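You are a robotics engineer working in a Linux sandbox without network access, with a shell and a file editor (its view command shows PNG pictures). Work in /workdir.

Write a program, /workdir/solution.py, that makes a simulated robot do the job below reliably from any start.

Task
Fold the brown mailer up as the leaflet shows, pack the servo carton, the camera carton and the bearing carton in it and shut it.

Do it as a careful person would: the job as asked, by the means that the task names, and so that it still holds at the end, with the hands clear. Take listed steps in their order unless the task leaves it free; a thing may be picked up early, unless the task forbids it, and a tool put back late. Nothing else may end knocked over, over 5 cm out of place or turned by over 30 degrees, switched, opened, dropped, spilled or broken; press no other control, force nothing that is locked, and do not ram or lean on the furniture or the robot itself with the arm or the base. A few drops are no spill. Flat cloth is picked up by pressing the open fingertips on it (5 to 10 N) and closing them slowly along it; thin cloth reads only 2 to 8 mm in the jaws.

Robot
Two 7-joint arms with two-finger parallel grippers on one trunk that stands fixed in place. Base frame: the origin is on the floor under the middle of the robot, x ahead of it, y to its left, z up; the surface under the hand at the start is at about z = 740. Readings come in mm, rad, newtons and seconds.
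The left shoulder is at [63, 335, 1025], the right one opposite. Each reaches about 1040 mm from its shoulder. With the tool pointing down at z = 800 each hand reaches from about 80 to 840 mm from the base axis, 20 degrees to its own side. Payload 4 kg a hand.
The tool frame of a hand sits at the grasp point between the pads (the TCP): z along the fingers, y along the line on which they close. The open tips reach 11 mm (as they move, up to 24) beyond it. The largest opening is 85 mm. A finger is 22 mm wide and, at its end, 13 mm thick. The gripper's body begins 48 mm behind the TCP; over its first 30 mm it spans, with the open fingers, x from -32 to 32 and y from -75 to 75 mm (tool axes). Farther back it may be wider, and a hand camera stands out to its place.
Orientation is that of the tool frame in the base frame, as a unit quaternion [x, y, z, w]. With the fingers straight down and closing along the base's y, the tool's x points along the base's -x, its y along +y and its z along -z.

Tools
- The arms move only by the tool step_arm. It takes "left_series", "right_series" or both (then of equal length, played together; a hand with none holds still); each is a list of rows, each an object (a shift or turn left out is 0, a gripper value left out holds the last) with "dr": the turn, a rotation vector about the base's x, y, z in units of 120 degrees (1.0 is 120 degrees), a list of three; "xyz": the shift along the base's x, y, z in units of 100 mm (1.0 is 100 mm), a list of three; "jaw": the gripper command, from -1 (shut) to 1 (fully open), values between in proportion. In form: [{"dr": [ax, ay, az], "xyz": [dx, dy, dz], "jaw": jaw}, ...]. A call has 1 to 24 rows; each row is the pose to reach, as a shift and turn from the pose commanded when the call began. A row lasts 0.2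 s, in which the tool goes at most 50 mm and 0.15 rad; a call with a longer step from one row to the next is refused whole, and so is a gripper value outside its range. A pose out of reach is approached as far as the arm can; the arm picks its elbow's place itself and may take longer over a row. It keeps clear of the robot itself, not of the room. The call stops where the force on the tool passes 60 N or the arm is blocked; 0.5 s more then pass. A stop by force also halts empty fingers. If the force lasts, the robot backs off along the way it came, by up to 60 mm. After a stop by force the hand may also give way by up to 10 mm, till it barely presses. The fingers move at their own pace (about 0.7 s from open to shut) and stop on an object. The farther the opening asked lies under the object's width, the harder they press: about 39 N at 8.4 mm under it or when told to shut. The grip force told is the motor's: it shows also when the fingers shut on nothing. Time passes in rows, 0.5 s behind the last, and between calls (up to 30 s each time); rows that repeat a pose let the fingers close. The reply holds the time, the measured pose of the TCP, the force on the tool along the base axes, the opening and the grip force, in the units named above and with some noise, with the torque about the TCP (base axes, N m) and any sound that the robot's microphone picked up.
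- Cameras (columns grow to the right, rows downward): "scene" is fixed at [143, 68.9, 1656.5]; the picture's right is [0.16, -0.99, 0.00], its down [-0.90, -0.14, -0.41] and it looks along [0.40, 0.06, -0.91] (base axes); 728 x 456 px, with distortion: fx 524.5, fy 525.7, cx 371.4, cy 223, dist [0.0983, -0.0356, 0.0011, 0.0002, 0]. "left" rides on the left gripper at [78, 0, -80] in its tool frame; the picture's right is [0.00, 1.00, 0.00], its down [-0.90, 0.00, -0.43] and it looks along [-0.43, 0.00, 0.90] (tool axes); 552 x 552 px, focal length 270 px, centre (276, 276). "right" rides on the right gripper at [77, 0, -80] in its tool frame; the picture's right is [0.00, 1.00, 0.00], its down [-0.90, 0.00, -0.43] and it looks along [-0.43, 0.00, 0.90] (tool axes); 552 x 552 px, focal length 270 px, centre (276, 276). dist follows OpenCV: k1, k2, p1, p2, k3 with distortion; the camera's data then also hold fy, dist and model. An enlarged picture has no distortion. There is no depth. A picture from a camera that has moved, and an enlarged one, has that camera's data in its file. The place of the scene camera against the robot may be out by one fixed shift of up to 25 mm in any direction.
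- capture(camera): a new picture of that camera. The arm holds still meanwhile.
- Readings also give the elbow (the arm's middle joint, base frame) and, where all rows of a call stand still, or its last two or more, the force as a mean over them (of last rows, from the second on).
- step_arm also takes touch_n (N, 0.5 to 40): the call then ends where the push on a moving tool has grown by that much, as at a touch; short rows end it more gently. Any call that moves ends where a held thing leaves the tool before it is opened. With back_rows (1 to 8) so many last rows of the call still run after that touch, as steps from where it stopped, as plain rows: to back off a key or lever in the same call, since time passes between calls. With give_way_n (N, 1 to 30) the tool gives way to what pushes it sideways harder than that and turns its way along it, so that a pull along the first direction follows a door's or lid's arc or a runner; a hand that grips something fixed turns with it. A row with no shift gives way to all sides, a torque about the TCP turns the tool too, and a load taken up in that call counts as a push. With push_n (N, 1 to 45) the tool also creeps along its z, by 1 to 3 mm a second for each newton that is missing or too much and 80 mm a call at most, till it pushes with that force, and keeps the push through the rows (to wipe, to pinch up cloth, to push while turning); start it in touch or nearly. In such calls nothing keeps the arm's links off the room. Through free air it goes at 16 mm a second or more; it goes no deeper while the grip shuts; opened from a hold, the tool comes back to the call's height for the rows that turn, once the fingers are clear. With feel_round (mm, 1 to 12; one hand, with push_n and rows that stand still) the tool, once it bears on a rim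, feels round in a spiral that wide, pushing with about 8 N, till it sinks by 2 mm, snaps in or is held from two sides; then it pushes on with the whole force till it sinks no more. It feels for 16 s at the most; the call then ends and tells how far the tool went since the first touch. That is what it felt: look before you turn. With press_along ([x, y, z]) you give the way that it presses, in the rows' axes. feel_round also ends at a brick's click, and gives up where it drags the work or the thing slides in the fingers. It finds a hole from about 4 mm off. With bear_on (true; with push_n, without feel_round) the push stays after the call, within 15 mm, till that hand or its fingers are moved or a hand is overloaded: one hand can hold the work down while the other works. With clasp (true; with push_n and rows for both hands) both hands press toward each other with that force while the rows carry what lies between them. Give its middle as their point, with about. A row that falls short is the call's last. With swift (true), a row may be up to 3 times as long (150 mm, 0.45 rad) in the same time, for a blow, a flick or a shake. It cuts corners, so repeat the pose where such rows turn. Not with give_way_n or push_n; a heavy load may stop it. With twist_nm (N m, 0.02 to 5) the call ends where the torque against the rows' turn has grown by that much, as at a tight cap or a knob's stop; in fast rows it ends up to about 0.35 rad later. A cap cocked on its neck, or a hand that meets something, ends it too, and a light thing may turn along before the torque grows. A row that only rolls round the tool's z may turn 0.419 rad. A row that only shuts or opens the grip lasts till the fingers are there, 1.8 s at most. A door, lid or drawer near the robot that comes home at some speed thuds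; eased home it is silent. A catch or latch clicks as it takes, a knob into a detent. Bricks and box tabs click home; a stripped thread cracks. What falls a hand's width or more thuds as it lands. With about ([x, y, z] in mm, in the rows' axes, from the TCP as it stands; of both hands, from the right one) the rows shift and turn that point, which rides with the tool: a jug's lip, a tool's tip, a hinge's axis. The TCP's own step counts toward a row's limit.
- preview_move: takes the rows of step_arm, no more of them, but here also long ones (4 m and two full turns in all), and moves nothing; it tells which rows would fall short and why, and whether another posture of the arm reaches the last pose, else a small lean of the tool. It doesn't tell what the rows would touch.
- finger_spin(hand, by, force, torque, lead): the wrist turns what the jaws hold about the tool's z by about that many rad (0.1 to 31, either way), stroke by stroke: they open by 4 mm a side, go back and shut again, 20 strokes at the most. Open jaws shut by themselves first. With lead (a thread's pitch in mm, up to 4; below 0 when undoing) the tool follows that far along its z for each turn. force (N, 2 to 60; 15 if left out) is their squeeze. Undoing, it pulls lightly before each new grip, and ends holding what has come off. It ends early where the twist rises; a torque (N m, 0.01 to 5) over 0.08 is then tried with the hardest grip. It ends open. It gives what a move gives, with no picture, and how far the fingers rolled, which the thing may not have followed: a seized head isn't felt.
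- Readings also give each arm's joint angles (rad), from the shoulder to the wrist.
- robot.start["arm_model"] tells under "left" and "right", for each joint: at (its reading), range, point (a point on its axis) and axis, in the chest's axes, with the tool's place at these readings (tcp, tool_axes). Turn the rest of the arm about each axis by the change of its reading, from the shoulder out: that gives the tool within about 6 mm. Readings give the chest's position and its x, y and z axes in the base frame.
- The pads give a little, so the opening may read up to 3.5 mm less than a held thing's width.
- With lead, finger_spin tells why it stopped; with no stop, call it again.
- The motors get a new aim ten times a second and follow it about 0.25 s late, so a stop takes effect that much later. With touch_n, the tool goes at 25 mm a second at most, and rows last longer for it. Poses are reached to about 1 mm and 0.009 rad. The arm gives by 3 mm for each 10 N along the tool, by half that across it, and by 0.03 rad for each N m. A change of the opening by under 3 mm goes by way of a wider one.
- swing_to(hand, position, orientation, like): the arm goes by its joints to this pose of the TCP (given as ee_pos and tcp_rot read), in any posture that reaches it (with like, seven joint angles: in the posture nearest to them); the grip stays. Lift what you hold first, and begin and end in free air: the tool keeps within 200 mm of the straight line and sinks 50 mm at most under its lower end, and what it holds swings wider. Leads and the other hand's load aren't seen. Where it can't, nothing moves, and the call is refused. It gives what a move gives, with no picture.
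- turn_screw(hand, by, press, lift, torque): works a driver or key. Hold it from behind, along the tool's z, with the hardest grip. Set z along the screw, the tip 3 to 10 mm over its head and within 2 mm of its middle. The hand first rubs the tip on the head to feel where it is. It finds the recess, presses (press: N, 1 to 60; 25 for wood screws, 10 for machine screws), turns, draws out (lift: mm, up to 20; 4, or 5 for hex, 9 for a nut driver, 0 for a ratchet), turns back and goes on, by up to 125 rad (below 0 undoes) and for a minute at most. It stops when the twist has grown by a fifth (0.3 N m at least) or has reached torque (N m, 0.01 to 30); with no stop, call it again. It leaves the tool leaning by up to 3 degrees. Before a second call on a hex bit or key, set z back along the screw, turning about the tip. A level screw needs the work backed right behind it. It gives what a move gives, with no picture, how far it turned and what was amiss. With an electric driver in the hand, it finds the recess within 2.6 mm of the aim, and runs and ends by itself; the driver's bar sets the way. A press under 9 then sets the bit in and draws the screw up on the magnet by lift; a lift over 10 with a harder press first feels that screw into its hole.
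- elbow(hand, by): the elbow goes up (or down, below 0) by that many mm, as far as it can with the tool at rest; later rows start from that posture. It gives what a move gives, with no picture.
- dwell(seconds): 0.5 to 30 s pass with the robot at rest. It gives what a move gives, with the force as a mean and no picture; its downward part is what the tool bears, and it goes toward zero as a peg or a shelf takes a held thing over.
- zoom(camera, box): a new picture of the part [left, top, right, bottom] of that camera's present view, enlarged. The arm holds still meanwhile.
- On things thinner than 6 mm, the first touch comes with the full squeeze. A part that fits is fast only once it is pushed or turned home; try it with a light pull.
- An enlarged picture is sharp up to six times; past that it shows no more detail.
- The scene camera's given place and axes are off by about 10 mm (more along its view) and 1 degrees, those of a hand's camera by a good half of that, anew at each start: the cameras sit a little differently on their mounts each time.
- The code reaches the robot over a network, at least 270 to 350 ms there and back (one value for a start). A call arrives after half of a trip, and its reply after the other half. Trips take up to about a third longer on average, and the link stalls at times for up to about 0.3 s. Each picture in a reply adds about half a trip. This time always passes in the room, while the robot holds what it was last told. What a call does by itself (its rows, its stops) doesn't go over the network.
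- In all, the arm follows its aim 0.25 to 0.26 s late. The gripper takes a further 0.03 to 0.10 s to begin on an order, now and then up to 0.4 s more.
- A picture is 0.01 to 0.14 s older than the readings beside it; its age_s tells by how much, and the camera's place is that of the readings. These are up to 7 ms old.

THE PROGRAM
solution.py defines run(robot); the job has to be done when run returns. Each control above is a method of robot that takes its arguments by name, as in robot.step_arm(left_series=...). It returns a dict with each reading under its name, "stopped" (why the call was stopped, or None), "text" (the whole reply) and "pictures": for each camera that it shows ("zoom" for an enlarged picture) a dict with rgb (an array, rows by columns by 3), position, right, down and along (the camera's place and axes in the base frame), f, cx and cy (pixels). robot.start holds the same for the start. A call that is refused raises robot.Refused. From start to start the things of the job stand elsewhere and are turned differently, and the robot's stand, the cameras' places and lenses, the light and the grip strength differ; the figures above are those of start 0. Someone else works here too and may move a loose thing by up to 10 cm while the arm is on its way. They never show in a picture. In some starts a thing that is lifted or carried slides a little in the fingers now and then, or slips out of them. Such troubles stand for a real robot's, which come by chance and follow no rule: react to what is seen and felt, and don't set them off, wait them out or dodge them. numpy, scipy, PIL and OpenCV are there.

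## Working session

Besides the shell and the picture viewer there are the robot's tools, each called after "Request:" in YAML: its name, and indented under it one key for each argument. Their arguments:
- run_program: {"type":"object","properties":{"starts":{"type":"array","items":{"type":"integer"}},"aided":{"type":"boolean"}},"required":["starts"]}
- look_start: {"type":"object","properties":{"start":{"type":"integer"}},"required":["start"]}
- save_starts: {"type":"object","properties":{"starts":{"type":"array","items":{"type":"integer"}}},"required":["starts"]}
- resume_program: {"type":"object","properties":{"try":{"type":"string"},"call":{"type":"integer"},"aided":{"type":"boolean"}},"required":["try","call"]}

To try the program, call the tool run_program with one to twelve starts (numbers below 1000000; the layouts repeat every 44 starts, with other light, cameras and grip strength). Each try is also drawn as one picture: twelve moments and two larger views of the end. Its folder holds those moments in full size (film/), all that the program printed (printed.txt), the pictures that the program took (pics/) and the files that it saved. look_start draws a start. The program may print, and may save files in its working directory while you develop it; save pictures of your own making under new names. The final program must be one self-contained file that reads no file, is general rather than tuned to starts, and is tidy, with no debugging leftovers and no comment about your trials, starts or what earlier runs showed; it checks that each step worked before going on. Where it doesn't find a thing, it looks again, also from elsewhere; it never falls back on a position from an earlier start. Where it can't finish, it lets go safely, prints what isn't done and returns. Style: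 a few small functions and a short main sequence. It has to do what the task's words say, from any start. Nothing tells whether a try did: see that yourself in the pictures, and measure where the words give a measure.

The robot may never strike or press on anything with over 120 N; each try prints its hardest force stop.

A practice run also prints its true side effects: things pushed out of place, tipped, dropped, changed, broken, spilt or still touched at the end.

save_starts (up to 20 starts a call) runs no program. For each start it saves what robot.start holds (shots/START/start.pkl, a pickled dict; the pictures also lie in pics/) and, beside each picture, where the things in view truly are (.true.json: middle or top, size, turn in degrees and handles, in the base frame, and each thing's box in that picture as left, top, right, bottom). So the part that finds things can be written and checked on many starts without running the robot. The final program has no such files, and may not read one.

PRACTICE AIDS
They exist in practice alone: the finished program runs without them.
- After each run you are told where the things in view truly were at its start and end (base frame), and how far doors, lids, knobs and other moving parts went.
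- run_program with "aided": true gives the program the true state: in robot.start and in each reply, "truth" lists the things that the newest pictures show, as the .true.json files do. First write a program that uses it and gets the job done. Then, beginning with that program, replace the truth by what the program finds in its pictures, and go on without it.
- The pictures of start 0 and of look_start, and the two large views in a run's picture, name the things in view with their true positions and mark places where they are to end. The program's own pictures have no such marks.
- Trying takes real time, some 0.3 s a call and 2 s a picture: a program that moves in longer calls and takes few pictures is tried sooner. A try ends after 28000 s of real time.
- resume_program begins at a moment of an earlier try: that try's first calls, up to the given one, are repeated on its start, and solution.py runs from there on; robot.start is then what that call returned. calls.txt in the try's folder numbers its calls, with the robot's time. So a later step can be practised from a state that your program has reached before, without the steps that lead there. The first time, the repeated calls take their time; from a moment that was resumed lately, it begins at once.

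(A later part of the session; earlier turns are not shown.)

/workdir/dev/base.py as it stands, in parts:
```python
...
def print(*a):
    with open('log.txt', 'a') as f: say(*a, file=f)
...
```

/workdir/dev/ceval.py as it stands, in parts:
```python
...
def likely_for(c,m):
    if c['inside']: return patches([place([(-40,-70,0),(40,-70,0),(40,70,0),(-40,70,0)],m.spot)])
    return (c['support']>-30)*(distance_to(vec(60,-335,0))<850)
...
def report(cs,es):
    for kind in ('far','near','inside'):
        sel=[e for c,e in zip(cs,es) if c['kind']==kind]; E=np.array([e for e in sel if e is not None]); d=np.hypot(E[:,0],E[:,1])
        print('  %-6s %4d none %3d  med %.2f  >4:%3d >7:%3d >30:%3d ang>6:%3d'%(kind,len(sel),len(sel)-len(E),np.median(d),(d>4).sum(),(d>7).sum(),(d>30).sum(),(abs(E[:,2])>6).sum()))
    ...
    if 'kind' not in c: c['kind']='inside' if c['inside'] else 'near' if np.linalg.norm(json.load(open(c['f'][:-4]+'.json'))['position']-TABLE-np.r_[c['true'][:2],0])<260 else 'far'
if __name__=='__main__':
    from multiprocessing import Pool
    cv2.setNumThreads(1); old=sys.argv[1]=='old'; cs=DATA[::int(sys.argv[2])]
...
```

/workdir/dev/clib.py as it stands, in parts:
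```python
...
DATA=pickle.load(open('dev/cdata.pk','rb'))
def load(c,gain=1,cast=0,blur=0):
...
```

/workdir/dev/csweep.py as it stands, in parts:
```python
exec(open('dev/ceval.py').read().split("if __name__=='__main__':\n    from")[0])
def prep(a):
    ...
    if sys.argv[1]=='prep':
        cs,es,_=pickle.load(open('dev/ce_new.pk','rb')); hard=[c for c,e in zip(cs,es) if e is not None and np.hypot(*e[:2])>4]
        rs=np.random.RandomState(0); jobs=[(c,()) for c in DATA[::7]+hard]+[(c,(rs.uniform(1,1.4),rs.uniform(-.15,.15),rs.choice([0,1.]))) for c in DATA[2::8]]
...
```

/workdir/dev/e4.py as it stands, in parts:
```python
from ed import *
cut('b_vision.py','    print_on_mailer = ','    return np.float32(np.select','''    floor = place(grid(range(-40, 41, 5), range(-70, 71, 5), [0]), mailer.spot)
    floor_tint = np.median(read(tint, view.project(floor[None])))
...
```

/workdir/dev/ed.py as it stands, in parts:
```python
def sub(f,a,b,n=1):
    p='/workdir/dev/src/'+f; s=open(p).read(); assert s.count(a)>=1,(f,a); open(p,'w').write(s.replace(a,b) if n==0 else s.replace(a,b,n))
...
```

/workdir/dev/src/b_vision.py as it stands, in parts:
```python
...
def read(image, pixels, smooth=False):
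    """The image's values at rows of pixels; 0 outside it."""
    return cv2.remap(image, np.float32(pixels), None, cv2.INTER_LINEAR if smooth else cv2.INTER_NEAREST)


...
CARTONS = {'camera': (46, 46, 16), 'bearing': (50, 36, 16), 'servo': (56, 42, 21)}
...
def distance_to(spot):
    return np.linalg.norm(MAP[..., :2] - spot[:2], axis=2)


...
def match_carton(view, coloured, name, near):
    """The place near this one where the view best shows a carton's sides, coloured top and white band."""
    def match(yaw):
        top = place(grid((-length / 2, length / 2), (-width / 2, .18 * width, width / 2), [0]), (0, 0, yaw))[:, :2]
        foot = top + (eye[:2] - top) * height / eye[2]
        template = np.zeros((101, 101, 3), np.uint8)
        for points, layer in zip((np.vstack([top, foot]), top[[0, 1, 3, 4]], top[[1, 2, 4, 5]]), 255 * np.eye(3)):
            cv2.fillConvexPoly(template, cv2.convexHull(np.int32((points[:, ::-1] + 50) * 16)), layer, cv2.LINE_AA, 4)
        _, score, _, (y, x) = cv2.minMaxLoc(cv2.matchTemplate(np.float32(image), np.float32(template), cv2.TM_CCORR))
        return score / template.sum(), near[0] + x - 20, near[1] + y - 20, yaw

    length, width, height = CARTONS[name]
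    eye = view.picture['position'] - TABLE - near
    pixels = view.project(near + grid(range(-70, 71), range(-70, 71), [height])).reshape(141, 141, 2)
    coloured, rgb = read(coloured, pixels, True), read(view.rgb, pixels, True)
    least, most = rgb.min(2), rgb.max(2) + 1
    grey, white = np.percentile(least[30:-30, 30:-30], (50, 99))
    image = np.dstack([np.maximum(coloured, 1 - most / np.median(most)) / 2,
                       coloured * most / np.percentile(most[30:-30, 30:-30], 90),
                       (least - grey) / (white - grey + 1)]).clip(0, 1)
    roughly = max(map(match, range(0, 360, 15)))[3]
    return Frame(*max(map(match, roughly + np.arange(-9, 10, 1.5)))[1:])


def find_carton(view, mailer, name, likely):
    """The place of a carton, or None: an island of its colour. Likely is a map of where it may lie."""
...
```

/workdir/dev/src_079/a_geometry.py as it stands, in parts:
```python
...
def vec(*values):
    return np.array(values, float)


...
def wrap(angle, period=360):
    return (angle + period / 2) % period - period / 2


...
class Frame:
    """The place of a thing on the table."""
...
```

```bash
cd /workdir; cat dev/src/a_geometry.py dev/src/c_hands.py
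```

```text
"""Folds the mailer, packs the three cartons into it and shuts it.

Lengths are in mm and angles in degrees; heights count from the table top. The mailer's own
frame lies in the middle of its floor, with x toward the lid and y to the left.
"""
import contextlib
import itertools
import re

import cv2
import numpy as np
from scipy.spatial.transform import Rotation

TABLE = np.array([0, 0, 740.0])
SIDE = {'left': 1, 'right': -1}


class Failed(Exception):
    """A step did not work; the text says what is not done."""


# ---------------------------------------------------------------- geometry

def vec(*values):
    return np.array(values, float)


def unit(vector):
    return vector / np.linalg.norm(vector)


def sin(angle):
    return np.sin(np.radians(angle))


def cos(angle):
    return np.cos(np.radians(angle))


def wrap(angle, period=360):
    return (angle + period / 2) % period - period / 2


def turn(rotation_vector):
    return cv2.Rodrigues(np.radians(vec(*rotation_vector)))[0]


def grid(*axes):
    return np.stack(np.meshgrid(*axes, indexing='ij'), -1).reshape(-1, len(axes)).astype(float)


def place(points, spots):
    """Points of a thing in the base frame, for one (x, y, yaw) of the thing or for many."""
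    x, y, yaw = np.moveaxis(np.asarray(spots, float)[..., None], -2, 0)
    px, py, pz = np.asarray(points, float).T
    return np.stack(np.broadcast_arrays(x + cos(yaw) * px - sin(yaw) * py,
                                        y + sin(yaw) * px + cos(yaw) * py, pz), -1)


def pose(x, y, z, lean_x=0, lean_y=0, azimuth=180, gap=0):
    """A hand's pose: where its fingertips are, the way the tool's back leans, the side its
    camera is on, and the opening of the fingers."""
    return vec(x, y, z, lean_x, lean_y, azimuth, gap)


def shift(x=0, y=0, z=0):
    return vec(x, y, z, 0, 0, 0, 0)


def with_gap(q, gap):
    return vec(*q[:6], gap)


class Frame:
    """The place of a thing on the table."""

    def __init__(self, x, y, yaw):
        self.spot = vec(x, y, yaw)

    def along(self, x, y):
        return place([(x, y, 0)], (0, 0, self.spot[2]))[0, :2]

    def at(self, x, y, z, lean_x=0, lean_y=0, azimuth=180, gap=0):
        """A hand's pose that is given in this frame."""
        return pose(*place([(x, y, z)], self.spot)[0], *self.along(lean_x, lean_y),
                    azimuth + self.spot[2], gap)

    def local(self, spot):
        """The x and y of a place in this frame."""
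        return place([(*(spot - self.spot)[:2], 0)], (0, 0, -self.spot[2]))[0, :2]

    def near(self, spot, mm, degrees):
        error = self.spot - spot
        return np.hypot(*error[:2]) < mm and abs(wrap(error[2])) < degrees


# ---------------------------------------------------------------- the mailer

def list_panels():
    """name: (the panel it hangs on, the way it points, how far out its crease is, outline)"""
    def scaled(points, sx, sy):
        return [(sx * x, sy * y) for x, y in points]

    def across(points):
        return points + scaled(points[::-1], 1, -1)

    def lengthwise(points):
        return points + scaled(points[::-1], -1, 1)

    panels = {
        'floor': (None, (0, 0), 0, across([(-51.2, 87.2), (51.2, 87.2)])),
        'front': ('floor', (-1, 0), 51.2, across(
            [(-51.2, 84.6), (-111.8, 84.6), (-111.8, 11.3), (-106, 9.5), (-101.5, 3)])),
        'back': ('floor', (1, 0), 51.2, across([(51.2, 84.6), (111.7, 84.6)])),
        'lid': ('back', (1, 0), 111.7, across([(111.7, 77.7), (211.4, 77.7)])),
        'tuck': ('lid', (1, 0), 211.4, across(
            [(211.4, 72.8), (244, 72.8), (252.5, 70.7), (259.7, 65.7), (264, 59.5), (266, 51)]))}
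    ear = [(54.5, 84.6), (55.5, 129), (58.4, 131.4), (94, 131.4), (108.4, 106.8), (109.8, 84.6)]
    wing = [(115, 77.7), (115.5, 84), (119.7, 95.5), (124.9, 103.1), (132.3, 111), (143.1, 120),
            (155.5, 128.8), (187, 128.8), (206, 77.7)]
    for side, s in SIDE.items():
        for name, parent, crease, outline in (
                ('front ear', 'front', 84.6, scaled(ear, -1, 1)),
                ('back ear', 'back', 84.6, ear),
                ('wing', 'lid', 77.7, wing),
                ('outer', 'floor', 87.2, lengthwise([(52.6, 87.2), (52.6, 147.8)])),
                ('ridge', side + ' outer', 147.8, lengthwise([(48.7, 147.8), (48.7, 153.2)])),
                ('inner', side + ' ridge', 153.2,
                 lengthwise([(48.5, 153.2), (45.5, 212), (10, 212), (8, 214.5)]))):
            panels[f'{side} {name}'] = (parent, (0, s), crease, scaled(outline, 1, s))
    return panels


def rim_of(outline, spacing=7):
    """Points along an outline, each with the direction that points out of it."""
    corners = np.c_[outline, np.ones(len(outline))]
    up = (0, 0, np.sign(cv2.contourArea(np.float32(outline), oriented=True)))
    points, outward = [], []
    for a, b in zip(corners, np.roll(corners, -1, 0)):
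        length = np.linalg.norm(b - a)
        count = int(length / spacing)
        points += [a + (b - a) * (k + .5) / count for k in range(count)]
        outward += [np.cross(b - a, up) / length] * count
    return np.array(points), np.array(outward)


PANELS = list_panels()
RIMS = {name: rim_of(panel[3]) for name, panel in PANELS.items()}
CREASES = list(PANELS)[1:]


class Mailer(Frame):
    """The mailer's place and the angles of its creases, as last seen and as expected."""

    def __init__(self, x, y, yaw, angles=None):
        super().__init__(x, y, yaw)
        self.angles = dict.fromkeys(CREASES, 0.0) | (angles or {})
        self.expected = dict.fromkeys(CREASES, (0, .3))

    def expect(self, angles, doubt):
        self.angles.update(angles)
        self.expected.update({name: (angle, doubt) for name, angle in angles.items()})

    def hinged(self):
        """The turn and shift of each panel from where it lies in the flat blank."""
        moves = {'floor': (np.eye(3), np.zeros(3))}
        for name in CREASES:
            parent, (dx, dy), crease, _ = PANELS[name]
            fold, hinge = turn(vec(dy, -dx, 0) * self.angles[name]), vec(dx * crease, dy * crease, 1)
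            turned, shifted = moves[parent]
            moves[name] = turned @ fold, shifted + turned @ (hinge - fold @ hinge)
        return moves

    def outlines(self):
        return [place(np.c_[PANELS[name][3], np.ones(len(PANELS[name][3]))] @ turned.T + shifted, self.spot)
                for name, (turned, shifted) in self.hinged().items()]

    def rim(self, out=0.0, up=0.0):
        """The edge points of all panels in the mailer's frame, moved out of and off each panel."""
        return np.vstack([(RIMS[name][0] + out * RIMS[name][1] + (0, 0, up)) @ turned.T + shifted
                          for name, (turned, shifted) in self.hinged().items()])


# ---------------------------------------------------------------- moving

UPPER_ARM, FOREARM = 421, 314


def tip_length(gap):
    """How far the fingertips reach beyond the tool's origin."""
    return np.interp(gap, [0, 21, 43, 64, 85], [24.1, 24.1, 22, 17.9, 11.2])


def tool_axes(q):
    return turn((-q[4], q[3], 0)) @ turn((0, 0, q[5])) @ np.diag([1, -1, -1])


def wrist(q):
    return q[:3] - 334 * tool_axes(q)[:, 2]


def shoulder(side):
    return vec(60, 335 * side, 1025) - TABLE


def arm_line(side, q, out=70):
    """Shoulder, elbow, wrist and fingertips at this pose, with the elbow swung out by this angle."""
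    reach = wrist(q) - shoulder(side)
    length, ahead = np.clip(np.linalg.norm(reach), 200, 730), unit(reach)
    along = (length ** 2 + UPPER_ARM ** 2 - FOREARM ** 2) / (2 * length)
    aside = turn(-side * out * ahead) @ unit(vec(0, 0, 1) - ahead[2] * ahead)
    elbow = shoulder(side) + along * ahead + np.sqrt(UPPER_ARM ** 2 - along ** 2) * aside
    return np.array([shoulder(side), elbow, wrist(q), q[:3]])


def posture(side, q):
    """The joint angles at this pose, with the elbow out so far that the wrist can roll both ways."""
    def joints(out):
        links = np.array([(0, 0, 1), *map(unit, np.diff(arm_line(side, q, out), axis=0))])
        hinges = [vec(0, 1, 0), *np.cross(links[:-1], links[1:]), -tool_axes(q)[:, 1]]
        twists = [np.arctan2(np.cross(a, b) @ link, a @ b) for a, b, link in zip(hinges, hinges[1:], links)]
        bends = np.arccos((links[:-1] * links[1:]).sum(1))
        return np.degrees(np.insert(twists * vec(-side, side, side, side), (1, 2, 3), bends))
    return min(map(joints, (70, 80, 90, 55, 40)), key=lambda angles: max(abs(angles[6]), 165))


class Hand:
    """One arm, moved through fingertip poses."""

    def __init__(self, rig, name):
        self.rig, self.name, self.side = rig, name, SIDE[name]
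        self.other = None
        self.bearing, self.post = 0, None
        self.load, self.taken_at = None, None
        self.aim = pose(0, 0, 0, gap=min(self.reading('opening'), 85))
        self.sync()

    def reading(self, key):
        return self.rig.reply[f'{self.name}_{key}']

    def joints(self):
        return np.degrees(self.reading('joint angles'))

    def force(self):
        return vec(*(self.rig.reply.get(f'{self.name}_mean force') or self.reading('wrist_force')))

    def is_free(self):
        return np.linalg.norm(self.force()) < 2.5

    def tool_frame(self, q):
        axes = tool_axes(q)
        return q[:3] + self.origin() - axes[:, 2] * tip_length(q[6]), axes

    def origin(self):
        return TABLE + self.rig.cameras[self.name].error[6:]

    def measured(self):
        axes = Rotation.from_quat(self.reading('tcp_rot')).as_matrix()
        back, gap = -axes[:, 2], self.aim[6]
        slant = max(np.hypot(*back[:2]), 1e-9)
        lean = back[:2] / slant * np.degrees(np.arctan2(slant, back[2]))
        x, y, _ = turn((-lean[1], lean[0], 0)).T @ axes[:, 0]
        tip = self.reading('ee_pos') - self.origin() - back * tip_length(gap)
        return pose(*tip, *lean, np.degrees(np.arctan2(y, x)), gap)

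    def is_at(self, q, within=6):
        return abs(wrap(self.measured() - q))[:6].max() < within

    def sync(self):
        self.aim = self.measured()

    def rows(self, way, mm):
        """The way cut into steps of at most so many mm."""
        rows, start = [], self.aim
        for end in way:
            end = pose(*end[:5], start[5] + wrap(end[5] - start[5]), end[6])
            length = np.linalg.norm(self.tool_frame(end)[0] - self.tool_frame(start)[0])
            angle = np.hypot(*(end - start)[3:5]) + abs(end - start)[5]
            rows += list(np.linspace(start, end, int(max(length / mm, angle / 8)) + 2)[1:])
            start = end
        return rows

    def play(self, rows, **options):
        origin, axes = self.tool_frame(self.aim)
        series = [{'xyz': list((position - origin) / 100),
                   'dr': list(Rotation.from_matrix(turned @ axes.T).as_rotvec(degrees=True) / 120),
                   'jaw': float(np.clip(q[6] / 42.5 - 1, -1, 1))}
                  for q, (position, turned) in zip(rows, map(self.tool_frame, rows))]
        self.aim = rows[-1]
        return self.rig.call('step_arm', **{f'{self.name}_series': series}, **options)['stopped']

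    def move(self, *way, mm=45, rest=0, sync=True):
        """Goes through the poses and rests for so many rows. With sync off, the way goes on
        from the pose last asked for, which keeps up a push."""
        if sync and self.is_free():
            self.sync()
        rows = self.rows(way, mm)
        rows += rows[-1:] * max(rest, mm > 30)
        stops = 0
        while rows:
            some, rows = rows[:24], rows[24:]
            why = self.play(some)
            if why:
                self.sync()
                self.check_grip()
                stops += 1
                row = re.search(r'row (\d+)', why)
                if stops > 3 or not row or not ('held thing' in why or self.other.name in why):
                    raise Failed(f'the {self.name} hand was {why}')
                rows = self.rows(some[int(row.group(1)) - 1:] + rows, 45)
            self.other.keep_bearing(renew=bool(why))
        if self.is_free() and not self.is_at(self.aim, 4):
            self.sync()

    def lower(self, q):
        """Goes down to this pose, or to just over what the fingers or their load meet before."""
        if self.play(self.rows([q], 5), touch_n=6):
            self.sync()
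            self.move(self.aim + shift(z=2 + .3 * self.force()[2]), sync=False)
            self.sync()

    def check_grip(self):
        if self.load and abs(self.reading('opening') - self.taken_at[6]) > 4:
            self.rig.cartons[self.load].spot[:2] = self.aim[:2]
            raise Failed(f'the {self.load} carton is not in the fingers')

    def placed(self, q):
        """A pose that is given in the mailer's frame, mirrored for the right hand."""
        return self.rig.mailer.at(*(q * vec(1, self.side, 1, 1, self.side, self.side, 1)))

    def work(self, *way, sync=False, **options):
        self.move(*map(self.placed, way), sync=sync, **options)

    def rise(self, height):
        self.sync()
        if self.aim[2] < height - 3:
            self.move(self.aim + shift(z=height - self.aim[2]))

    def travel(self, q, height=0):
        """Goes to a pose by way of this height, and there takes the posture that suits the pose."""
        self.let_go()
        self.rise(height or q[2])
        end = q + shift(z=max(height - q[2], 0))
        joints = posture(self.side, end)
        if abs(joints - self.joints())[6] > 110:
            self.unwind(joints[6])
        self.move(end)
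        if not self.is_at(end):
            self.move(end, rest=2)
        if not self.is_at(end):
            raise Failed(f'the {self.name} hand falls short of its aim')
        if abs(joints - self.joints()).max() > 15:
            self.swing(end)
        if height > q[2]:
            self.move(q)

    def swing(self, q):
        """Goes to a pose in free air and to its usual posture, however the arm was wound before."""
        position, axes = self.tool_frame(q)
        self.rig.call('swing_to', hand=self.name, position=list(position), like=list(np.radians(posture(self.side, q))),
                      orientation=list(Rotation.from_matrix(axes).as_quat()))
        self.sync()

    def unwind(self, roll):
        """Rolls the wrist to this angle; where there is no room for that, nearer to the shoulder."""
        for _ in range(3):
            by = self.side * (posture(self.side, self.aim)[6] - roll)
            try:
                return self.swing(self.aim + pose(0, 0, 0, azimuth=by))
            except Failed:
                self.move(self.aim + shift(*90 * unit(shoulder(self.side)[:2] - self.aim[:2]), 15))

    def lower_elbow(self):
        """Takes the elbow well out, which keeps the wrist from straightening."""
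        by = TABLE[2] + arm_line(self.side, self.aim, 85)[1, 2] - self.reading('elbow')[2]
        if by < -30:
            self.rig.call('elbow', hand=self.name, by=by)

    def bear(self, force):
        """Presses down, and keeps pressing while the other hand works."""
        self.play([self.aim] * 6, push_n=force, press_along=[0, 0, -1], bear_on=True)
        self.bearing = force

    def keep_bearing(self, renew=False):
        if self.bearing and (renew or self.force()[2] < .6 * self.bearing):
            self.sync()
            if self.aim[2] < self.post[2] - 10:
                raise Failed(f'the {self.name} hand has slipped off the mailer')
            self.bear(self.bearing)

    def let_go(self):
        """Takes the fingers straight up from what they press on."""
        if self.bearing:
            self.bearing, self.post = 0, None
            self.rig.call('step_arm', **{f'{self.name}_series': [{'xyz': [0, 0, .4]}]})
            self.sync()

    def view(self):
        return self.rig.view(self.name)


class Rig:
    """The robot, its newest readings and what it knows of the mailer."""

    def __init__(self, robot):
        self.robot, self.reply = robot, robot.start
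        self.cameras = {name: Camera() for name in ('left', 'right', 'scene')}
        self.left, self.right = self.hands = Hand(self, 'left'), Hand(self, 'right')
        self.left.other, self.right.other = self.right, self.left
        self.mailer, self.cartons, self.table, self.station = Mailer(0, 0, 0), {}, None, None
        self.clicks = 0

    def call(self, tool, **arguments):
        try:
            reply = getattr(self.robot, tool)(**arguments)
        except self.robot.Refused as why:
            raise Failed(f'{tool} was refused: {why}') from None
        if 'left_ee_pos' in reply:
            self.reply = reply
        self.clicks += 'click' in reply['text']
        return reply

    def wait(self, seconds):
        self.call('dwell', seconds=seconds)

    def view(self, camera):
        return View(self.call('capture', camera=camera)['pictures'][camera], self.cameras[camera])
```

```bash
cd /workdir; cat dev/src/d_plan.py dev/src/g_fold.py
```

```text
# ---------------------------------------------------------------- choosing where to work

def strain(side, poses, spots):
    """By how many mm these poses in the mailer's frame lie beyond an arm's easy reach."""
    wrists = place([wrist(pose(*q)) for q in poses], spots)
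    reach = np.linalg.norm(wrists - shoulder(side), axis=-1)
    return np.max([265 - reach, reach - 700, 175 - wrists[..., 0], 0 * reach], 0).max(-1)


class Table:
    """Where things can stand on the mat, where the blank has room, which is also off its front edge,
    and how far it is to the tall things round the mat's back part."""

    def __init__(self, mat, front):
        self.mat = filled(mat, 21)
        self.support = depth_in(self.mat)
        self.room = depth_in(self.mat | (abs(MAP[..., 0] - (front + 180) / 2) < (front - 140) / 2))
        self.elbow_room = depth_in(self.mat | (MAP[..., 0] < front + 400))
        self.sides_place = place_for_sides(self)
        self.back_place = place_for_back(self, self.sides_place)

    @staticmethod
    def lack(depth, points, spots):
        """By how many mm these points in the mailer's frame lack 8 mm of this support or room."""
        found = read(depth, cells(place([(x, y, 0) for x, y in points], np.reshape(spots, (-1, 3)))), True)
        return np.maximum(8 - found, 0).max(1)


BLANK_CORNERS = [(x, s * y) for s in (1, -1) for x, y in (
    (-112, 100), (-94, 132), (-46, 213), (0, 214), (46, 213), (120, 130), (187, 129), (260, 66), (266, 0))]


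def place_for_sides(table):
    """Where the sides are folded and the mailer is packed and shut."""
    spots = grid(range(430, 530, 5), range(60, 280, 5), (8, 12, 16))
    cost = (table.lack(table.support, [(-52, 87), (-52, -87), (-24, 238), (-24, -238)], spots)
            + table.lack(table.room, [(50, 214), (50, -214), (150, 130), (150, -130), (130, 0)], spots)
            + strain(1, [(33, 82, 15, -37)], spots)
            + strain(-1, [(19, -10, 80, -8), (-9, 16, 80, -8), (94, -15, 150, 0, -22), (-22, -15, 124, 0, -8)], spots)
            + table.lack(table.support, [(-60, -345), (60, -345)], spots) * .15
            + abs(spots - (465, 145, 12)) @ (.08, .03, .3))
    return spots[cost.argmin()]


def place_for_back(table, near):
    """Where the back wall is raised, which needs room beyond the tuck."""
    spots = grid(range(320, 480, 5), range(40, 290, 10), range(0, 50, 5))
    cost = (table.lack(table.support, [(-45, 87), (-45, -87), (-30, -190), (300, -30), (300, 50)], spots)
            + table.lack(table.room, BLANK_CORNERS, spots)
            + strain(1, [(284, 10, 0), (-98, 15, 108, -26)], spots)
            + strain(-1, [(5, -10, 0), (0, -190, 0, 0, -25)], spots)
            + abs(spots - (430, near[1], 5)) @ (.03, .05, .1))
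    return spots[cost.argmin()]


def way_between(table, start, end):
    """Places through which the blank gets from one place to another, brushing against the least."""
    def way(bow, turning):
        share = np.linspace(0, 1, 13)[:, None]
        middles = np.array([place([(60, 0, 0)], spot)[0, :2] for spot in (start, end)])
        middle = middles[0] + share * (middles[1] - middles[0]) + sin(180 * share) * bow
        yaw = start[2] + share * turning
        return np.hstack([middle - 60 * np.hstack([cos(yaw), sin(yaw)]), yaw])

    def cost(option):
        spots = way(*option)
        return (table.lack(table.room, BLANK_CORNERS, spots).sum() + table.lack(table.support, [(30, 0)], spots).sum()
                + strain(-1, [(-53, 0, 50)], spots).max() + .05 * np.hypot(*option[0]) + .2 * abs(option[1]))

    short = wrap(end[2] - start[2])
    turnings = [short, short - 360 * np.sign(short)] if abs(short) > 90 else [short]
    return way(*min(itertools.product(grid(range(-100, 61, 20), range(-100, 101, 20)), turnings), key=cost))


def crowding(hand, work, hold):
    """By how many mm the arms come too near each other at these poses in the mailer's frame."""
    lines = [arm_line(side, hand.rig.mailer.at(*q)) for side, q in ((hand.side, work), (-hand.side, hold))]
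    ones, others = (np.linspace(line[:-1], line[1:], 12).reshape(-1, 3) for line in lines)
    return max(140 - np.linalg.norm(ones[:, None] - others, axis=2).min(), 0)


def roles_for_front(rig):
    """The hand that folds the front wall, and the pose in which the other holds the blank meanwhile."""
    def post(y, lean):
        return pose(0, y, 2 + 11 * sin(lean), 0, lean * np.sign(y), 90 * np.sign(y), 65)

    def cost(option):
        hand, y, lean = option
        s, spot = np.sign(y), rig.mailer.spot
        on_floor = pose(30, -27 * s, 0, 4, 18 * s)
        lifting = [(pose(x, -30 * s, z), on_floor) for x, z in ((-130, 0), (-130, 90), (-70, 50))]
        sweeping = [(pose(x, -45 * s, z), post(y, lean)) for x, z in ((-120, 20), (-50, 50), (-20, 25))]
        return (sum(strain(hand.side, [work], spot) + strain(-hand.side, [hold], spot) + crowding(hand, work, hold)
                    for work, hold in lifting + sweeping)
                + 3 * rig.table.lack(rig.table.support, [(-40, y * 1.05), (40, y * 1.05)], spot)[0]
                - .1 * abs(y) + .1 * lean)

    hand, y, lean = min(itertools.product(rig.hands, (180, -180, 150, -150), (0, 20)), key=cost)
    return hand, post(-hand.side * y, lean)


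def easy_azimuth(hand, poses):
    """The azimuth, as near 180 as may be, that keeps the wrist off its stop at these poses."""
    def winding(azimuth):
        return max(158, *[abs(posture(hand.side, hand.placed(pose(*q[:3], azimuth=azimuth)))[6]) for q in poses])

    return min((180, 165, 195, 150, 210), key=winding)


def parking(table, cartons, spots):
    """New places for the cartons that lie where the blank goes on these spots or the hands work, or are
    hard to get at; a carton stays unless the new place is clearly better."""
    blank = np.array([(x, y, 0) for x, y in BLANK_CORNERS[:9] + BLANK_CORNERS[:8:-1]])
    hands = (place(grid((-170, -110), (-50, 50), [0])[[0, 1, 3, 2]], spots[0]),
             place(grid((-100, 100), (-245, 245), [0])[[0, 1, 3, 2]], spots[-1]))
    clear = -depth_in(patches([*place(blank, spots), *hands]))
    reach = np.linalg.norm(MAP + (0, 0, 345) - shoulder(-1), axis=2)
    needed = np.min([clear - 40, 700 - reach, table.elbow_room - 55], 0)
    ease = np.min([needed, table.elbow_room - 75, table.support - 28, reach - 280, MAP[..., 0] - 230], 0)
    places, moves = {name: carton.spot for name, carton in cartons.items()}, {}
    for name in sorted(places, key=lambda name: ease.flat[distance_to(places[name]).argmin()]):
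        here = distance_to(places[name])
        apart = np.min([distance_to(spot) for other, spot in places.items() if other != name], 0) - 80
        best = (np.minimum(np.minimum(ease, apart), 12) - .02 * here).argmax()
        margin_here, margin_there = np.minimum(needed, apart).flat[[here.argmin(), best]]
        if margin_here < min(margin_there - 8, 0):
            places[name] = moves[name] = MAP.reshape(-1, 3)[best]
    return moves


# ---------------------------------------------------------------- folding

def retire(hand):
    """Takes a hand out of the other's way, to the side of the mailer."""
    hand.let_go()
    q = hand.placed(pose(-20, 220, 140, 0, 10))
    if not hand.is_at(q, 15):
        hand.travel(q)


def hold(hand, post, height, force=24):
    """Holds the mailer down with the fingertips at this pose."""
    if not np.array_equal(hand.post, post):
        hand.let_go()
        approach(hand, post, height)
        hand.work(post + shift(z=8), mm=25, sync=True)
        hand.work(post, mm=4)
        hand.bear(force)
        hand.post = post
    hand.keep_bearing()


def hold_floor(hand):
    if not hand.bearing:
        retire(hand.other)
    hold(hand, pose(-8, 15, 5, -4, 15), 130, 34)


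def hold_ridge(hand):
    """Takes a fresh hold on the top of a side wall, clear of the lid's way."""
    def astride(x, y, z):
        return pose(x, y, z, 0, 18, 90, 40)

    if not hand.bearing:
        retire(hand.other)
        retire(hand)
        hand.travel(hand.placed(astride(-25, 220, 140)))
        approach(hand, astride(-25, 105, 100))
        hand.work(astride(-25, 92, 69), mm=25)
    hand.let_go()
    hold(hand, astride(-15, 92, 61), 69, 30)


def lift_edge(hand, edge, out, length, azimuth):
    """Bends a flat panel up by pushing its free edge toward its crease and raising it along an arc."""
    def arc(angle, push):
        inward = length * (1 - cos(angle)) + push * cos(angle) - 11
        height = (length - .3 * push) * sin(angle) - sink * cos(angle)
        return pose(*(edge - vec(*out) * inward), height, azimuth=azimuth)

    push, sink = -7, 1.5
    approach(hand, arc(0, push), 90)
    hand.work(arc(0, push) + shift(z=7), mm=25, rest=1, sync=True)
    hand.sync()
    for _ in range(13):
        hand.work(arc(0, push), mm=3, rest=2)
        against, bearing = hand.force()[:2] @ hand.rig.mailer.along(out[0], out[1] * hand.side), hand.force()[2]
        if against > 13 and (bearing > 3 or sink == 5):
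            break
        sink = min(sink + np.clip(6 - bearing, 0, 5) / 3, 5)
        if bearing > 2 or (sink == 5 and push > -7):
            push = np.clip(push + np.clip(15 - against, 0, 7) / 1.2, 5, 22)
        elif sink == 5:  # the table ends short of the finger, so it feels for it closer to the panel
            push, sink = -2, 1.5
            hand.work(arc(0, -7) + shift(z=6), arc(0, push) + shift(z=6), mm=5, rest=1)
    hand.work(*[arc(angle, push) for angle in range(3, 61, 3)])
    hand.work(arc(60, -5), arc(30, -25))


def raise_front(rig):
    """Lifts the front wall's edge, then sweeps the wall well past upright so that it stays up."""
    def sweep(angle):
        overhang = max(cos(angle), 0)
        x = 62 + 46 * cos(angle) + sin(angle) + 15 * overhang
        return pose(-x, 45 * s, 1 + 46 * sin(angle) - cos(angle) - 8 * overhang, azimuth=azimuth)

    hand, post = roles_for_front(rig)
    s = np.sign(post[1])
    if rig.mailer.angles['front'] < 20:
        hold(hand.other, pose(30, -27 * s, 6, 4, 18 * s, 0), 90, 34)
        lift_edge(hand, (-112, 30 * s), (-1, 0), 61, 180)
        confirm(hand, 'front', 25, 20)
    azimuth = easy_azimuth(hand, [(-130, 45 * s, 20), (-70, 45 * s, 50), (0, 45 * s, 130)])
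    hold(hand.other, post, 45)
    approach(hand, sweep(22) + shift(x=-8), 60)
    hand.work(sweep(22) + shift(x=-8), mm=25, sync=True)
    hand.work(*map(sweep, range(24, 143, 6)), rest=2)
    hand.work(sweep(143), sweep(148))
    rig.wait(15)
    hand.work(*map(sweep, (140, 125, 110, 95, 80, 70)))
    hand.rise(105)
    hand.work(pose(0, 45 * s, 130, azimuth=azimuth, gap=60))
    rig.mailer.expect({'left front ear': -8, 'right front ear': -8}, 4)
    confirm(hand, 'front', 85, 68)
    clear_hands(rig)


def go_home(hand):
    hand.travel(home(hand), max(hand.rig.mailer.rim()[:, 2].max() + 30, 110))


def clear_hands(rig):
    """Takes both hands home, the one that holds the mailer down last."""
    for hand in sorted(rig.hands, key=lambda hand: hand.bearing):
        go_home(hand)


def carry(hand, spot):
    """Drags the mailer to this place, a quarter turn at a time: by its front wall, or by a locked side."""
    rig = hand.rig
    for _ in range(5):
        if rig.mailer.near(spot, 20, 5):
            return
        clear_hands(rig)
        way = way_between(rig.table, rig.mailer.spot, spot)
        way = [Frame(*step) for step in way if abs(step[2] - way[0, 2]) < 100]
        s = min((1, -1), key=lambda s: abs(posture(hand.side, way[len(way) // 2].at(-53, 0, 42, azimuth=90 * s))[6]))
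        locked = rig.mailer.angles[f'{hand.name} outer'] > 80
        pinch = pose(-28, 84.5 * hand.side, 44, -14) if locked else pose(-53, -35 * s, 42, azimuth=90 * s)
        mirrored = pinch * (1, hand.side, 1, 1, 1, hand.side, 1)
        approach(hand, with_gap(mirrored, 45), 100)
        hand.work(with_gap(mirrored, 45), mm=25, sync=True)
        hand.work(mirrored, rest=3)
        hand.work(mirrored + shift(z=8))
        hand.move(*[step.at(*pinch + shift(z=8)) for step in way[1:]], way[-1].at(*pinch), mm=20, sync=False)
        hand.move(way[-1].at(*with_gap(pinch, 30)), rest=2)
        hand.rise(110)
        rig.mailer.spot = way[-1].spot
        look(rig, [hand.view()])
    raise Failed('the mailer does not stay where it is put')


def raise_back(hand):
    """Lifts the tuck, pinches it and swings the lid with the back wall well past upright."""
    def arc(angle, gap=0):
        lean = -np.clip((angle - 85) / 2.2, 0, 26)
        radius = 160.2 + np.interp(angle, [0, 10, 45, 95, 135], [0, 2, 0, 0, 5])
        return pose(51 + radius * cos(angle) + 27 * sin(lean), 15, 1 + radius * sin(angle) + 27 * cos(lean),
                    lean, 0, -90, gap)

    rig, angles = hand.rig, hand.rig.mailer.angles
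    first = np.clip(angles['back'] + .6 * angles['lid'], 0, 85)
    straddle = arc(first, 60) + shift(x=27 * cos(first), z=-17 * cos(first))
    if first + angles['tuck'] < 23:
        hold(hand.other, pose(5, -12, 5, -4, 15), 90, 34)
        lift_edge(hand, (266, 10), (1, 0), 54.6, 180)
        confirm(hand, 'tuck', 28, 23)
    hold(hand.other, pose(0, 190, 6.6, 0, 25, -90, 65), 90)
    approach(hand, straddle, straddle[2] + 90)
    hand.work(straddle, mm=25, sync=True)
    hand.work(arc(first, 60), mm=5)
    hand.work(arc(first), rest=3)
    hand.work(*[arc(angle) for angle in (3, 6, 9, 12, 16, *range(20, 143, 7), 144, 149) if angle > first])
    rig.wait(20)
    hand.work(*map(arc, range(132, 84, -7)))
    hand.work(arc(86, 60), rest=2, sync=True)
    hand.rise(245)
    hand.work(pose(-10, 15, 245, azimuth=-90, gap=60))
    rig.mailer.expect({'lid': 7, 'tuck': 0, 'left wing': 0, 'right wing': 0}, 4)
    confirm(hand, 'back', 82, 72)
    clear_hands(rig)


def fold_ear(hand, wall):
    """Sweeps the ear of the front or back wall in over the floor with a leaning finger."""
    def sweep(angle, off=1):
        out, inward = vec(0, 1), vec(-s * sin(82), 0)
        x, y = ((s * 54, 92.6) + (30 * cos(angle) + off * sin(angle)) * out
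                + (30 * sin(angle) - off * cos(angle)) * inward)
        return pose(x + s * 11 * np.clip(3 * cos(angle), -1, 1), y, 17, 0, 45)

    s, crease = 1 if wall == 'back' else -1, f'{hand.name} {wall} ear'
    hold_floor(hand.other)
    approach(hand, sweep(0, 19) + shift(y=50), 110)
    hand.work(sweep(0, 19) + shift(y=50, z=30), sweep(0, 19), sync=True)
    hand.lower_elbow()
    hand.work(*map(sweep, np.linspace(0, 155, 20)))
    hand.rig.wait(8)
    hand.work(*map(sweep, np.linspace(155, 90, 5)), sweep(90, 36))
    hand.work(sweep(90, 36) + shift(y=40, z=50), sync=True)
    hand.rig.mailer.expect({wall: 76}, 5)
    confirm(hand, crease, 88, 55, steady=True)


def square_walls(hand):
    """Pushes the front and back walls upright again, as folding the ears leans them out."""
    def tip(x, y, z):
        return pose(x, y, z, 0, 45)

    hold_floor(hand.other)
    approach(hand, tip(-88, 72, 90))
    hand.work(tip(-88, 72, 40), sync=True)
    hand.work(tip(-61, 72, 40), mm=6, rest=1)
    hand.work(tip(-88, 72, 40), tip(-88, 170, 70), tip(125, 190, 110), tip(125, 112, 110), sync=True)
    hand.work(tip(54, 112, 110), mm=10, rest=1, sync=True)
    hand.work(tip(100, 112, 110), tip(100, 190, 110), mm=15, sync=True)
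    hand.rig.mailer.expect({'front': 86}, 3)
    retire(hand)
    confirm(hand, 'back', 82, 72)


def raise_side(hand):
    """Lifts the side's inner wall, pinches it and pulls the outer wall up by it."""
    def arc(angle, gap=0):
        ridge = (angle + 90) / 2
        return pose(-10, 87.2 + 60.6 * cos(angle) + 5.4 * cos(ridge), 29 + 58.6 * sin(angle) + 5.4 * sin(ridge),
                    gap=gap)

    hold_floor(hand.other)
    if hand.rig.mailer.angles[f'{hand.name} inner'] < 18:
        lift_edge(hand, (-24, 212), (0, 1), 61.5, -90)
        confirm(hand, f'{hand.name} inner', 25, 18)
    approach(hand, pose(-10, 181, 11, gap=70), 70)
    hand.work(pose(-10, 181, 11, gap=70), mm=25, sync=True)
    hand.work(arc(0, 70), mm=5)
    hand.work(arc(0), rest=3)
    hand.work(*map(arc, range(5, 91, 5)), rest=2)
    hand.work(arc(75), arc(60), arc(60, 50), rest=2)
    hand.rise(140)
    retire(hand)
    confirm(hand, f'{hand.name} outer', 42, 30)


def roll_side(hand):
    """Pushes the side upright, and rolls the inner wall over the ears with one finger while
    the other backs the outer wall."""
    def fork(out, z, lean, gap=0):
        return pose(-8, 87.2 + out + gap / 2 * cos(lean), z - gap / 2 * sin(lean), 0, lean, gap=gap)

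    def rolled(angle):
        lean, behind = np.interp(angle, [60, 90, 135, 170], [40, 30, 15, 0]), np.interp(angle, [40, 60], [11.3, 0])
        out = -5.4 * sin(angle / 2) - 35 * sin(angle) + cos(angle) + behind * cos(lean)
        z = 61.6 + 5.4 * cos(angle / 2) + 35 * cos(angle) + sin(angle) - behind * sin(lean)
        room = np.interp(angle, [90, 135], [9, 1.5])
        return fork(out, z, lean, np.interp(angle, [15, 55], [0, 1]) * (room - out) / cos(lean))

    approach(hand, fork(135, 50, 40), 150)
    hand.work(fork(135, 50, 40), sync=True)
    hand.work(*[fork(10 + 101 * cos(angle), 101 * sin(angle) - 7, 40) for angle in range(35, 91, 5)], rest=1)
    hand.lower_elbow()
    hand.work(*map(rolled, np.linspace(4, 180, 48)), rest=1)
    hand.work(with_gap(rolled(180), 0), rest=3)
    hand.lower_elbow()


def lock_side(hand):
    """Rolls the side in, then presses its ridge down and squeezes it till the tab clicks into the floor."""
    def astride(x, z, lean, gap):
        return pose(x, 88.2 - gap / 2, z, lean, gap=gap)

    rig, clicks = hand.rig, hand.rig.clicks
    hold_floor(hand.other)
    roll_side(hand)
    hand.work(astride(-8, 28, 0, 16), astride(33, 32, -37, 16), astride(33, 22, -37, 12), rest=2)
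    for z in range(14, 0, -3):
        hand.work(astride(33, z, -37, 12), mm=2, rest=2)
        if hand.force()[2] > 9:
            break
    for depth in (9, 12, 15):
        squeezed = astride(33, z, -37, 0) + shift(y=-3.7)
        hand.work(astride(33, z, -37, 12), squeezed, rest=4)
        hand.work(squeezed - shift(z=depth), mm=2, rest=1)
        hand.work(astride(33, z - depth, -37, 13), rest=3)
        rig.wait(1)
        if rig.clicks > clicks:
            break
    hand.work(astride(33, 30, -37, 20), astride(-8, 90, 0, 30))
    retire(hand)
    locked = {'front ear': 90, 'back ear': 90, 'outer': 90, 'ridge': 85, 'inner': 95}
    locked = {f'{hand.name} {name}': angle for name, angle in locked.items()} | {'front': 86, 'back': 85}
    rig.mailer.expect(locked, 1)
    confirm(hand, f'{hand.name} outer', 90, 82)
    rig.mailer.expect(locked, .8)


# ---------------------------------------------------------------- shutting

def look_from_behind(hand):
    hold_ridge(hand.other)
    if not hand.is_at(hand.placed(LOOKOUT)):
        hand.travel(hand.placed(LOOKOUT + shift(y=90)))
    approach(hand, LOOKOUT)


def fold_tuck(hand):
    """Pinches the tuck of the upright lid from the side and turns it forward about its crease."""
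    def pinch(angle, gap=0, y=58):
        return pose(58 - 26 * sin(angle), y, 161 + 26 * cos(angle), 0, 90, 90 - angle, gap)

    hold_ridge(hand.other)
    approach(hand, OVERLOOK)
    hand.travel(hand.placed(pinch(0, 80, 150)), 240)
    hand.work(pinch(0, 80), mm=25, sync=True)
    hand.work(pinch(0), rest=3)
    hand.work(*map(pinch, range(4, 113, 6)), rest=1)
    hand.work(*map(pinch, range(104, 51, -6)))
    hand.work(pinch(56, 36), rest=2)
    hand.work(pinch(56, 36, 150), mm=25)
    hand.travel(hand.placed(OVERLOOK))
    confirm(hand, 'tuck', 52, 25)


def fold_wing(hand):
    """Bends a wing of the upright lid forward with one finger while the other backs the lid."""
    def fork(rear, out, gap):
        return pose(rear - gap / 2, 83.2 + out, 105, 0, 60, -90, gap)

    def push(angle):
        pad = (np.interp(angle, [20, 45, 100, 130], (48, 45, 53, 57)) - 38 * sin(angle)
               + np.interp(angle, [75, 100, 130], [11.3, 0, -3]))
        gap = np.interp(angle, [20, 60], [0, 1]) * (np.interp(angle, [100, 140], [69, 58]) - pad)
        return fork(pad + gap, 38 * cos(angle) + sin(angle), gap)

    look_from_behind(hand)
    hand.travel(hand.placed(fork(105, 70, 0)))
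    hand.work(fork(105, 38, 0), sync=True)
    hand.work(*map(push, np.linspace(0, 166, 41)), rest=1)
    hand.rig.wait(.5)
    hand.work(*map(push, np.linspace(158, 74, 10)), fork(77, 80, 50))
    hand.work(LOOKOUT + shift(y=70), sync=True)
    hand.travel(hand.placed(LOOKOUT))
    confirm(hand, f'{hand.name} wing', 90, 75, steady=True)


def shut(hand):
    """Tips the lid forward, guides the tuck in behind the front wall and presses the lid down."""
    def on_lid(slope, along, lean, gap, off=1, tilt=8):
        x = 55 - along * cos(slope) + off * sin(slope) - gap / 2 * cos(lean)
        z = 61.6 + along * sin(slope) + off * cos(slope) + gap / 2 * sin(lean) + 11 * sin(tilt)
        return pose(x, 15, z, lean, tilt, -90, gap)

    def behind(slope, off=1):
        return on_lid(slope, 88, 0, 0, off + 11.3 * sin(slope), np.interp(slope, [45, 80], [8, 22]))

    rig = hand.rig
    look_from_behind(hand)
    rig.station = None
    rig.mailer.expect({'lid': 52}, 5)
    hand.work(behind(96, 17), mm=25)
    hand.work(*map(behind, np.linspace(96, 38, 15)), on_lid(32, 99, 0, 0), rest=1)
    hand.work(on_lid(37, 89, 0, 46), rest=3)
    hand.work(on_lid(37, 70, -18, 36), mm=3, rest=1)
    hand.work(*[on_lid(slope, 70, slope - 55, 36) for slope in range(35, 22, -2)], rest=1)
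    hand.work(on_lid(18, 70, -18, 36), on_lid(14, 70, -5, 40), mm=3, rest=1)
    hand.other.let_go()
    hand.work(on_lid(11, 68, 0, 60), on_lid(7, 66, 0, 60), on_lid(-3, 66, 0, 60), mm=3, rest=2)
    rig.wait(5)
    hand.travel(hand.placed(LOOKOUT))
    rig.mailer.expect({'tuck': 88}, 1.5)
    confirm(hand, 'lid', 92, 85)


def square_ends(hand):
    """Pushes the back and front walls of the shut mailer upright."""
    look_from_behind(hand)
    for off, on, lean in ((84, 63, 25), (-82, -61, 0)):
        clear, pressed = (pose(x, 30, 50, 0, lean, -90) for x in (off, on))
        hand.travel(hand.placed(clear), 110)
        hand.work(pressed, mm=4, rest=2)
        hand.work(clear)
    hand.travel(hand.placed(LOOKOUT))
    hand.rig.mailer.expect({'front': 90, 'back': 90}, 1.5)
    confirm(hand, 'lid', 92, 85)
    clear_hands(hand.rig)
```

```bash
cd /workdir; cp -r dev/src dev/src_081pre; cat dev/cnew.py | head -50; sed -n 1,40p dev/clib.py; cat dev/ed.py
```

```text
import os
P=eval(os.environ.get('P','{}'))
def carton_colour(view, mailer, name):
    blown = view.rgb > 250
    tint = view.tint.clip(np.where(blown[..., 0], 0, -9), np.where(blown[..., 2], 0, 9))
    over_mailer = cv2.dilate(view.cover(mailer.outlines()), np.ones((5, 5))) > 0
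    orange = np.where(over_mailer, P.get('om',1.2), np.interp(view.rgb[..., 0], [P.get('r0',180), 255], [.7, P.get('o',.15)]))
    colour = {'camera': (view.greenness > .14) & (tint < -.15), 'servo': (view.greenness < -.14) & (tint < P.get('st',.2)),
              'bearing': (abs(view.greenness - .15) < .3) & (tint > orange)}[name]
    colour = filled(colour & (view.rgb.max(2) > P.get('dk',25)), 5)
    return np.float32(np.select([colour > 0, (view.kind == MAT) | over_mailer], [1, -1], 0))

def islands(view, image, name):
    top = read(image, view.project(MAP + (0, 0, CARTONS[name][2])))
    colour, ground = (np.float32(top == value) for value in (1, -1))
    def ring(a):
        middle, large = (cv2.boxFilter(a, -1, (n, n), normalize=False) for n in (15, 23))
        return (large - middle) / 304
    return cv2.blur(colour, (7, 7)), ring(colour), ring(ground)

def match_print(view, colour, name, near):
    length, width, height = CARTONS[name]
    pixels = view.project(near + grid(range(-70, 71), range(-70, 71), [height])).reshape(141, 141, 2)
    coloured, rgb = read(np.float32(colour > 0), pixels, True), read(view.rgb, pixels, True)
    low, high = np.percentile(rgb.min(2)[30:-30,30:-30], (P.get('lo',50), 99))
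    white = ((rgb.min(2) - low) / (high - low + 1)).clip(0, 1)
    dark = (1 - rgb.max(2) / np.median(rgb.max(2))).clip(0, 1)
    image = np.float32(np.dstack([coloured, white * P.get('w',1), np.maximum(coloured, dark * P.get('d',1)) * P.get('s',.5)]))
    eye = view.picture['position'] - TABLE - near
    def match(yaw):
        top = place(grid((-length / 2, length / 2), (-width / 2, .18 * width, width / 2), [0]), (0, 0, yaw))[:, :2]
        foot = top + (eye[:2] - top) * height / eye[2]
        template = np.zeros((3, 101, 101), np.uint8)
        for layer, points in zip(template, (top[[0, 1, 3, 4]], top[[1, 2, 4, 5]], np.vstack([top, foot]))):
            cv2.fillConvexPoly(layer, cv2.convexHull(np.int32((points[:, ::-1] + 50) * 16)), 255, cv2.LINE_AA, 4)
        template = np.float32(np.dstack(template))
        template /= template.sum((0, 1)) / template.sum((0,1)).round(-0) if 0 else 255
        if P.get('sub'): template[..., 2] -= template[..., :2].sum(2).clip(0,1)
        scores = cv2.matchTemplate(image, template, cv2.TM_CCORR)
        x, y = np.unravel_index(scores.argmax(), scores.shape)
        return scores.max() / template.sum(), near[0] + x - 20, near[1] + y - 20, yaw
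    yaw = max(map(match, range(0, 360, 15)))[3]
    return max(map(match, yaw + np.arange(-9, 10, 1.5)))

def find_new(view, mailer, name, likely):
    colour = carton_colour(view, mailer, name)
    a, b, c = islands(view, colour, name)
    island = (a - P.get('b',3) * b + P.get('g',.25) * c - P.get('t',.2)) * likely
    if island.max() < .12: return None
    return Frame(*match_print(view, colour, name, MAP.reshape(-1, 3)[island.argmax()])[1:])
exec(open('dev/ov.py').read().split("if __name__")[0])
DATA=pickle.load(open('dev/cdata.pk','rb'))
def load(c,gain=1,cast=0,blur=0):
    p=json.load(open(c['f'][:-4]+'.json')); im=np.array(Image.open(c['f']).convert('RGB'))
    if gain!=1 or cast or blur:
        im=np.float32(im)
        if blur: im=cv2.GaussianBlur(im,(0,0),blur)
        im=np.uint8((im*gain*np.exp(vec(cast/2,0,-cast/2))).clip(0,255))
    p['rgb']=im
    for k in ('position','right','down','along'): p[k]=np.array(p[k])
    cam=Camera(); cam.error,cam.cast=c['err'],float(c['cast']+cast)
    return View(p,cam),Mailer(*c['spot'],c['angles'])
def sub(f,a,b,n=1):
    p='/workdir/dev/src/'+f; s=open(p).read(); assert s.count(a)>=1,(f,a); open(p,'w').write(s.replace(a,b) if n==0 else s.replace(a,b,n))
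def cut(f,a,b,new):
    p='/workdir/dev/src/'+f; s=open(p).read(); i=s.index(a); j=s.index(b,i) if b else len(s); open(p,'w').write(s[:i]+new+s[j:])
```

```bash
cd /workdir; export OMP_NUM_THREADS=1 OPENBLAS_NUM_THREADS=1
python3 - <<'E'
import sys; sys.path.insert(0,'dev')
from ed import *
sub('b_vision.py','''    least, most = rgb.min(2), rgb.max(2) + 1
    grey, white = np.percentile(least[30:-30, 30:-30], (50, 99))
    image = np.dstack([np.maximum(coloured, 1 - most / np.median(most)) / 2,
                       coloured * most / np.percentile(most[30:-30, 30:-30], 90),
                       (least - grey) / (white - grey + 1)]).clip(0, 1)
    roughly = max(map(match, range(0, 360, 15)))[3]
    return Frame(*max(map(match, roughly + np.arange(-9, 10, 1.5)))[1:])
''','''    least, most = rgb.min(2), rgb.max(2) + 1
    lit = np.percentile(most[coloured >= coloured.max() / 2], 95)
    image = np.dstack([np.maximum(coloured, 1 - most / np.median(most)) / 2, 1.2 * coloured * most / lit,
                       2 * least / lit - 1.1]).clip(0, 1)
    roughly = max(map(match, range(0, 360, 15)))[3]
    score, *spot = max(map(match, roughly + np.arange(-9, 10, 1.5)))
    global SCORE; SCORE = score
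    return Frame(*spot)
''')
E
cat > dev/cgate.py <<'E'
exec(open('dev/ceval.py').read().split("if __name__=='__main__':\n    from")[0])
def both(c):
    v,m=load(c); name=c['name']; L=likely_for(c,m)
    f=find_carton(v,m,name,L); s=SCORE if f is not None else None
    e=None if f is None else np.r_[f.spot[:2]-c['true'][:2],wrap(f.spot[2]-c['true'][2],90 if name=='camera' else 180)]
    L2=((c['support']>-30)*(distance_to(vec(60,-335,0))<850) if 'support' in c else L)*(distance_to(c['true'])>70)
    g=find_carton(v,m,name,L2)
    return e,s,(None if g is None else (SCORE,g.spot))
if __name__=='__main__':
    from multiprocessing import Pool
    cv2.setNumThreads(1)
    with Pool(2) as p: rs=p.map(both,DATA,8)
    pickle.dump(rs,open('dev/cgate.pk','wb')); es=[r[0] for r in rs]; report(DATA,es); pickle.dump((DATA,es,()),open('dev/ce_new.pk','wb'))
    for kind in ('far','near','inside'):
        for name in CARTONS:
            S=[r[1] for c,r in zip(DATA,rs) if c['kind']==kind and c['name']==name and r[0] is not None and np.hypot(*r[0][:2])<30]
            F=[r[2][0] for c,r in zip(DATA,rs) if c['kind']==kind and c['name']==name and r[2] is not None]
            print(kind,name,len(S),np.round(np.percentile(S,[0,1,5,50]),2),'false',len(F),np.round(sorted(F)[::-1][:12],2))
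E
time python3 dev/cgate.py
```

```text
  far     818 none   2  med 1.41  >4: 11 >7:  2 >30:  1 ang>6:  2
  near   1051 none   0  med 1.41  >4: 11 >7:  2 >30:  0 ang>6:  1
  inside  511 none   0  med 1.41  >4: 13 >7: 13 >30:  0 ang>6:  2
far camera 272 [0.2 0.7 0.7 0.8] false 0 []
far bearing 270 [0.3 0.3 0.5 0.7] false 14 [0.4 0.3 0.3 0.3 0.3 0.3 0.3 0.3 0.2 0.2 0.2 0.2]
far servo 273 [0.5 0.6 0.7 0.8] false 4 [0.3 0.3 0.2 0.2]
near camera 364 [0.5 0.6 0.7 0.8] false 0 []
near bearing 325 [0.3 0.4 0.6 0.7] false 11 [0.5 0.5 0.5 0.4 0.4 0.4 0.3 0.3 0.3 0.2 0.2]
near servo 362 [0.5 0.6 0.7 0.8] false 6 [0.4 0.4 0.3 0.3 0.3 0.2]
inside camera 221 [0.3 0.5 0.5 0.6] false 0 []
inside bearing 108 [0.4 0.4 0.4 0.5] false 4 [0.4 0.4 0.2 0.2]
inside servo 182 [0.5 0.5 0.6 0.7] false 0 []
real	3m11.755s
user	6m6.588s
sys	0m11.550s
```

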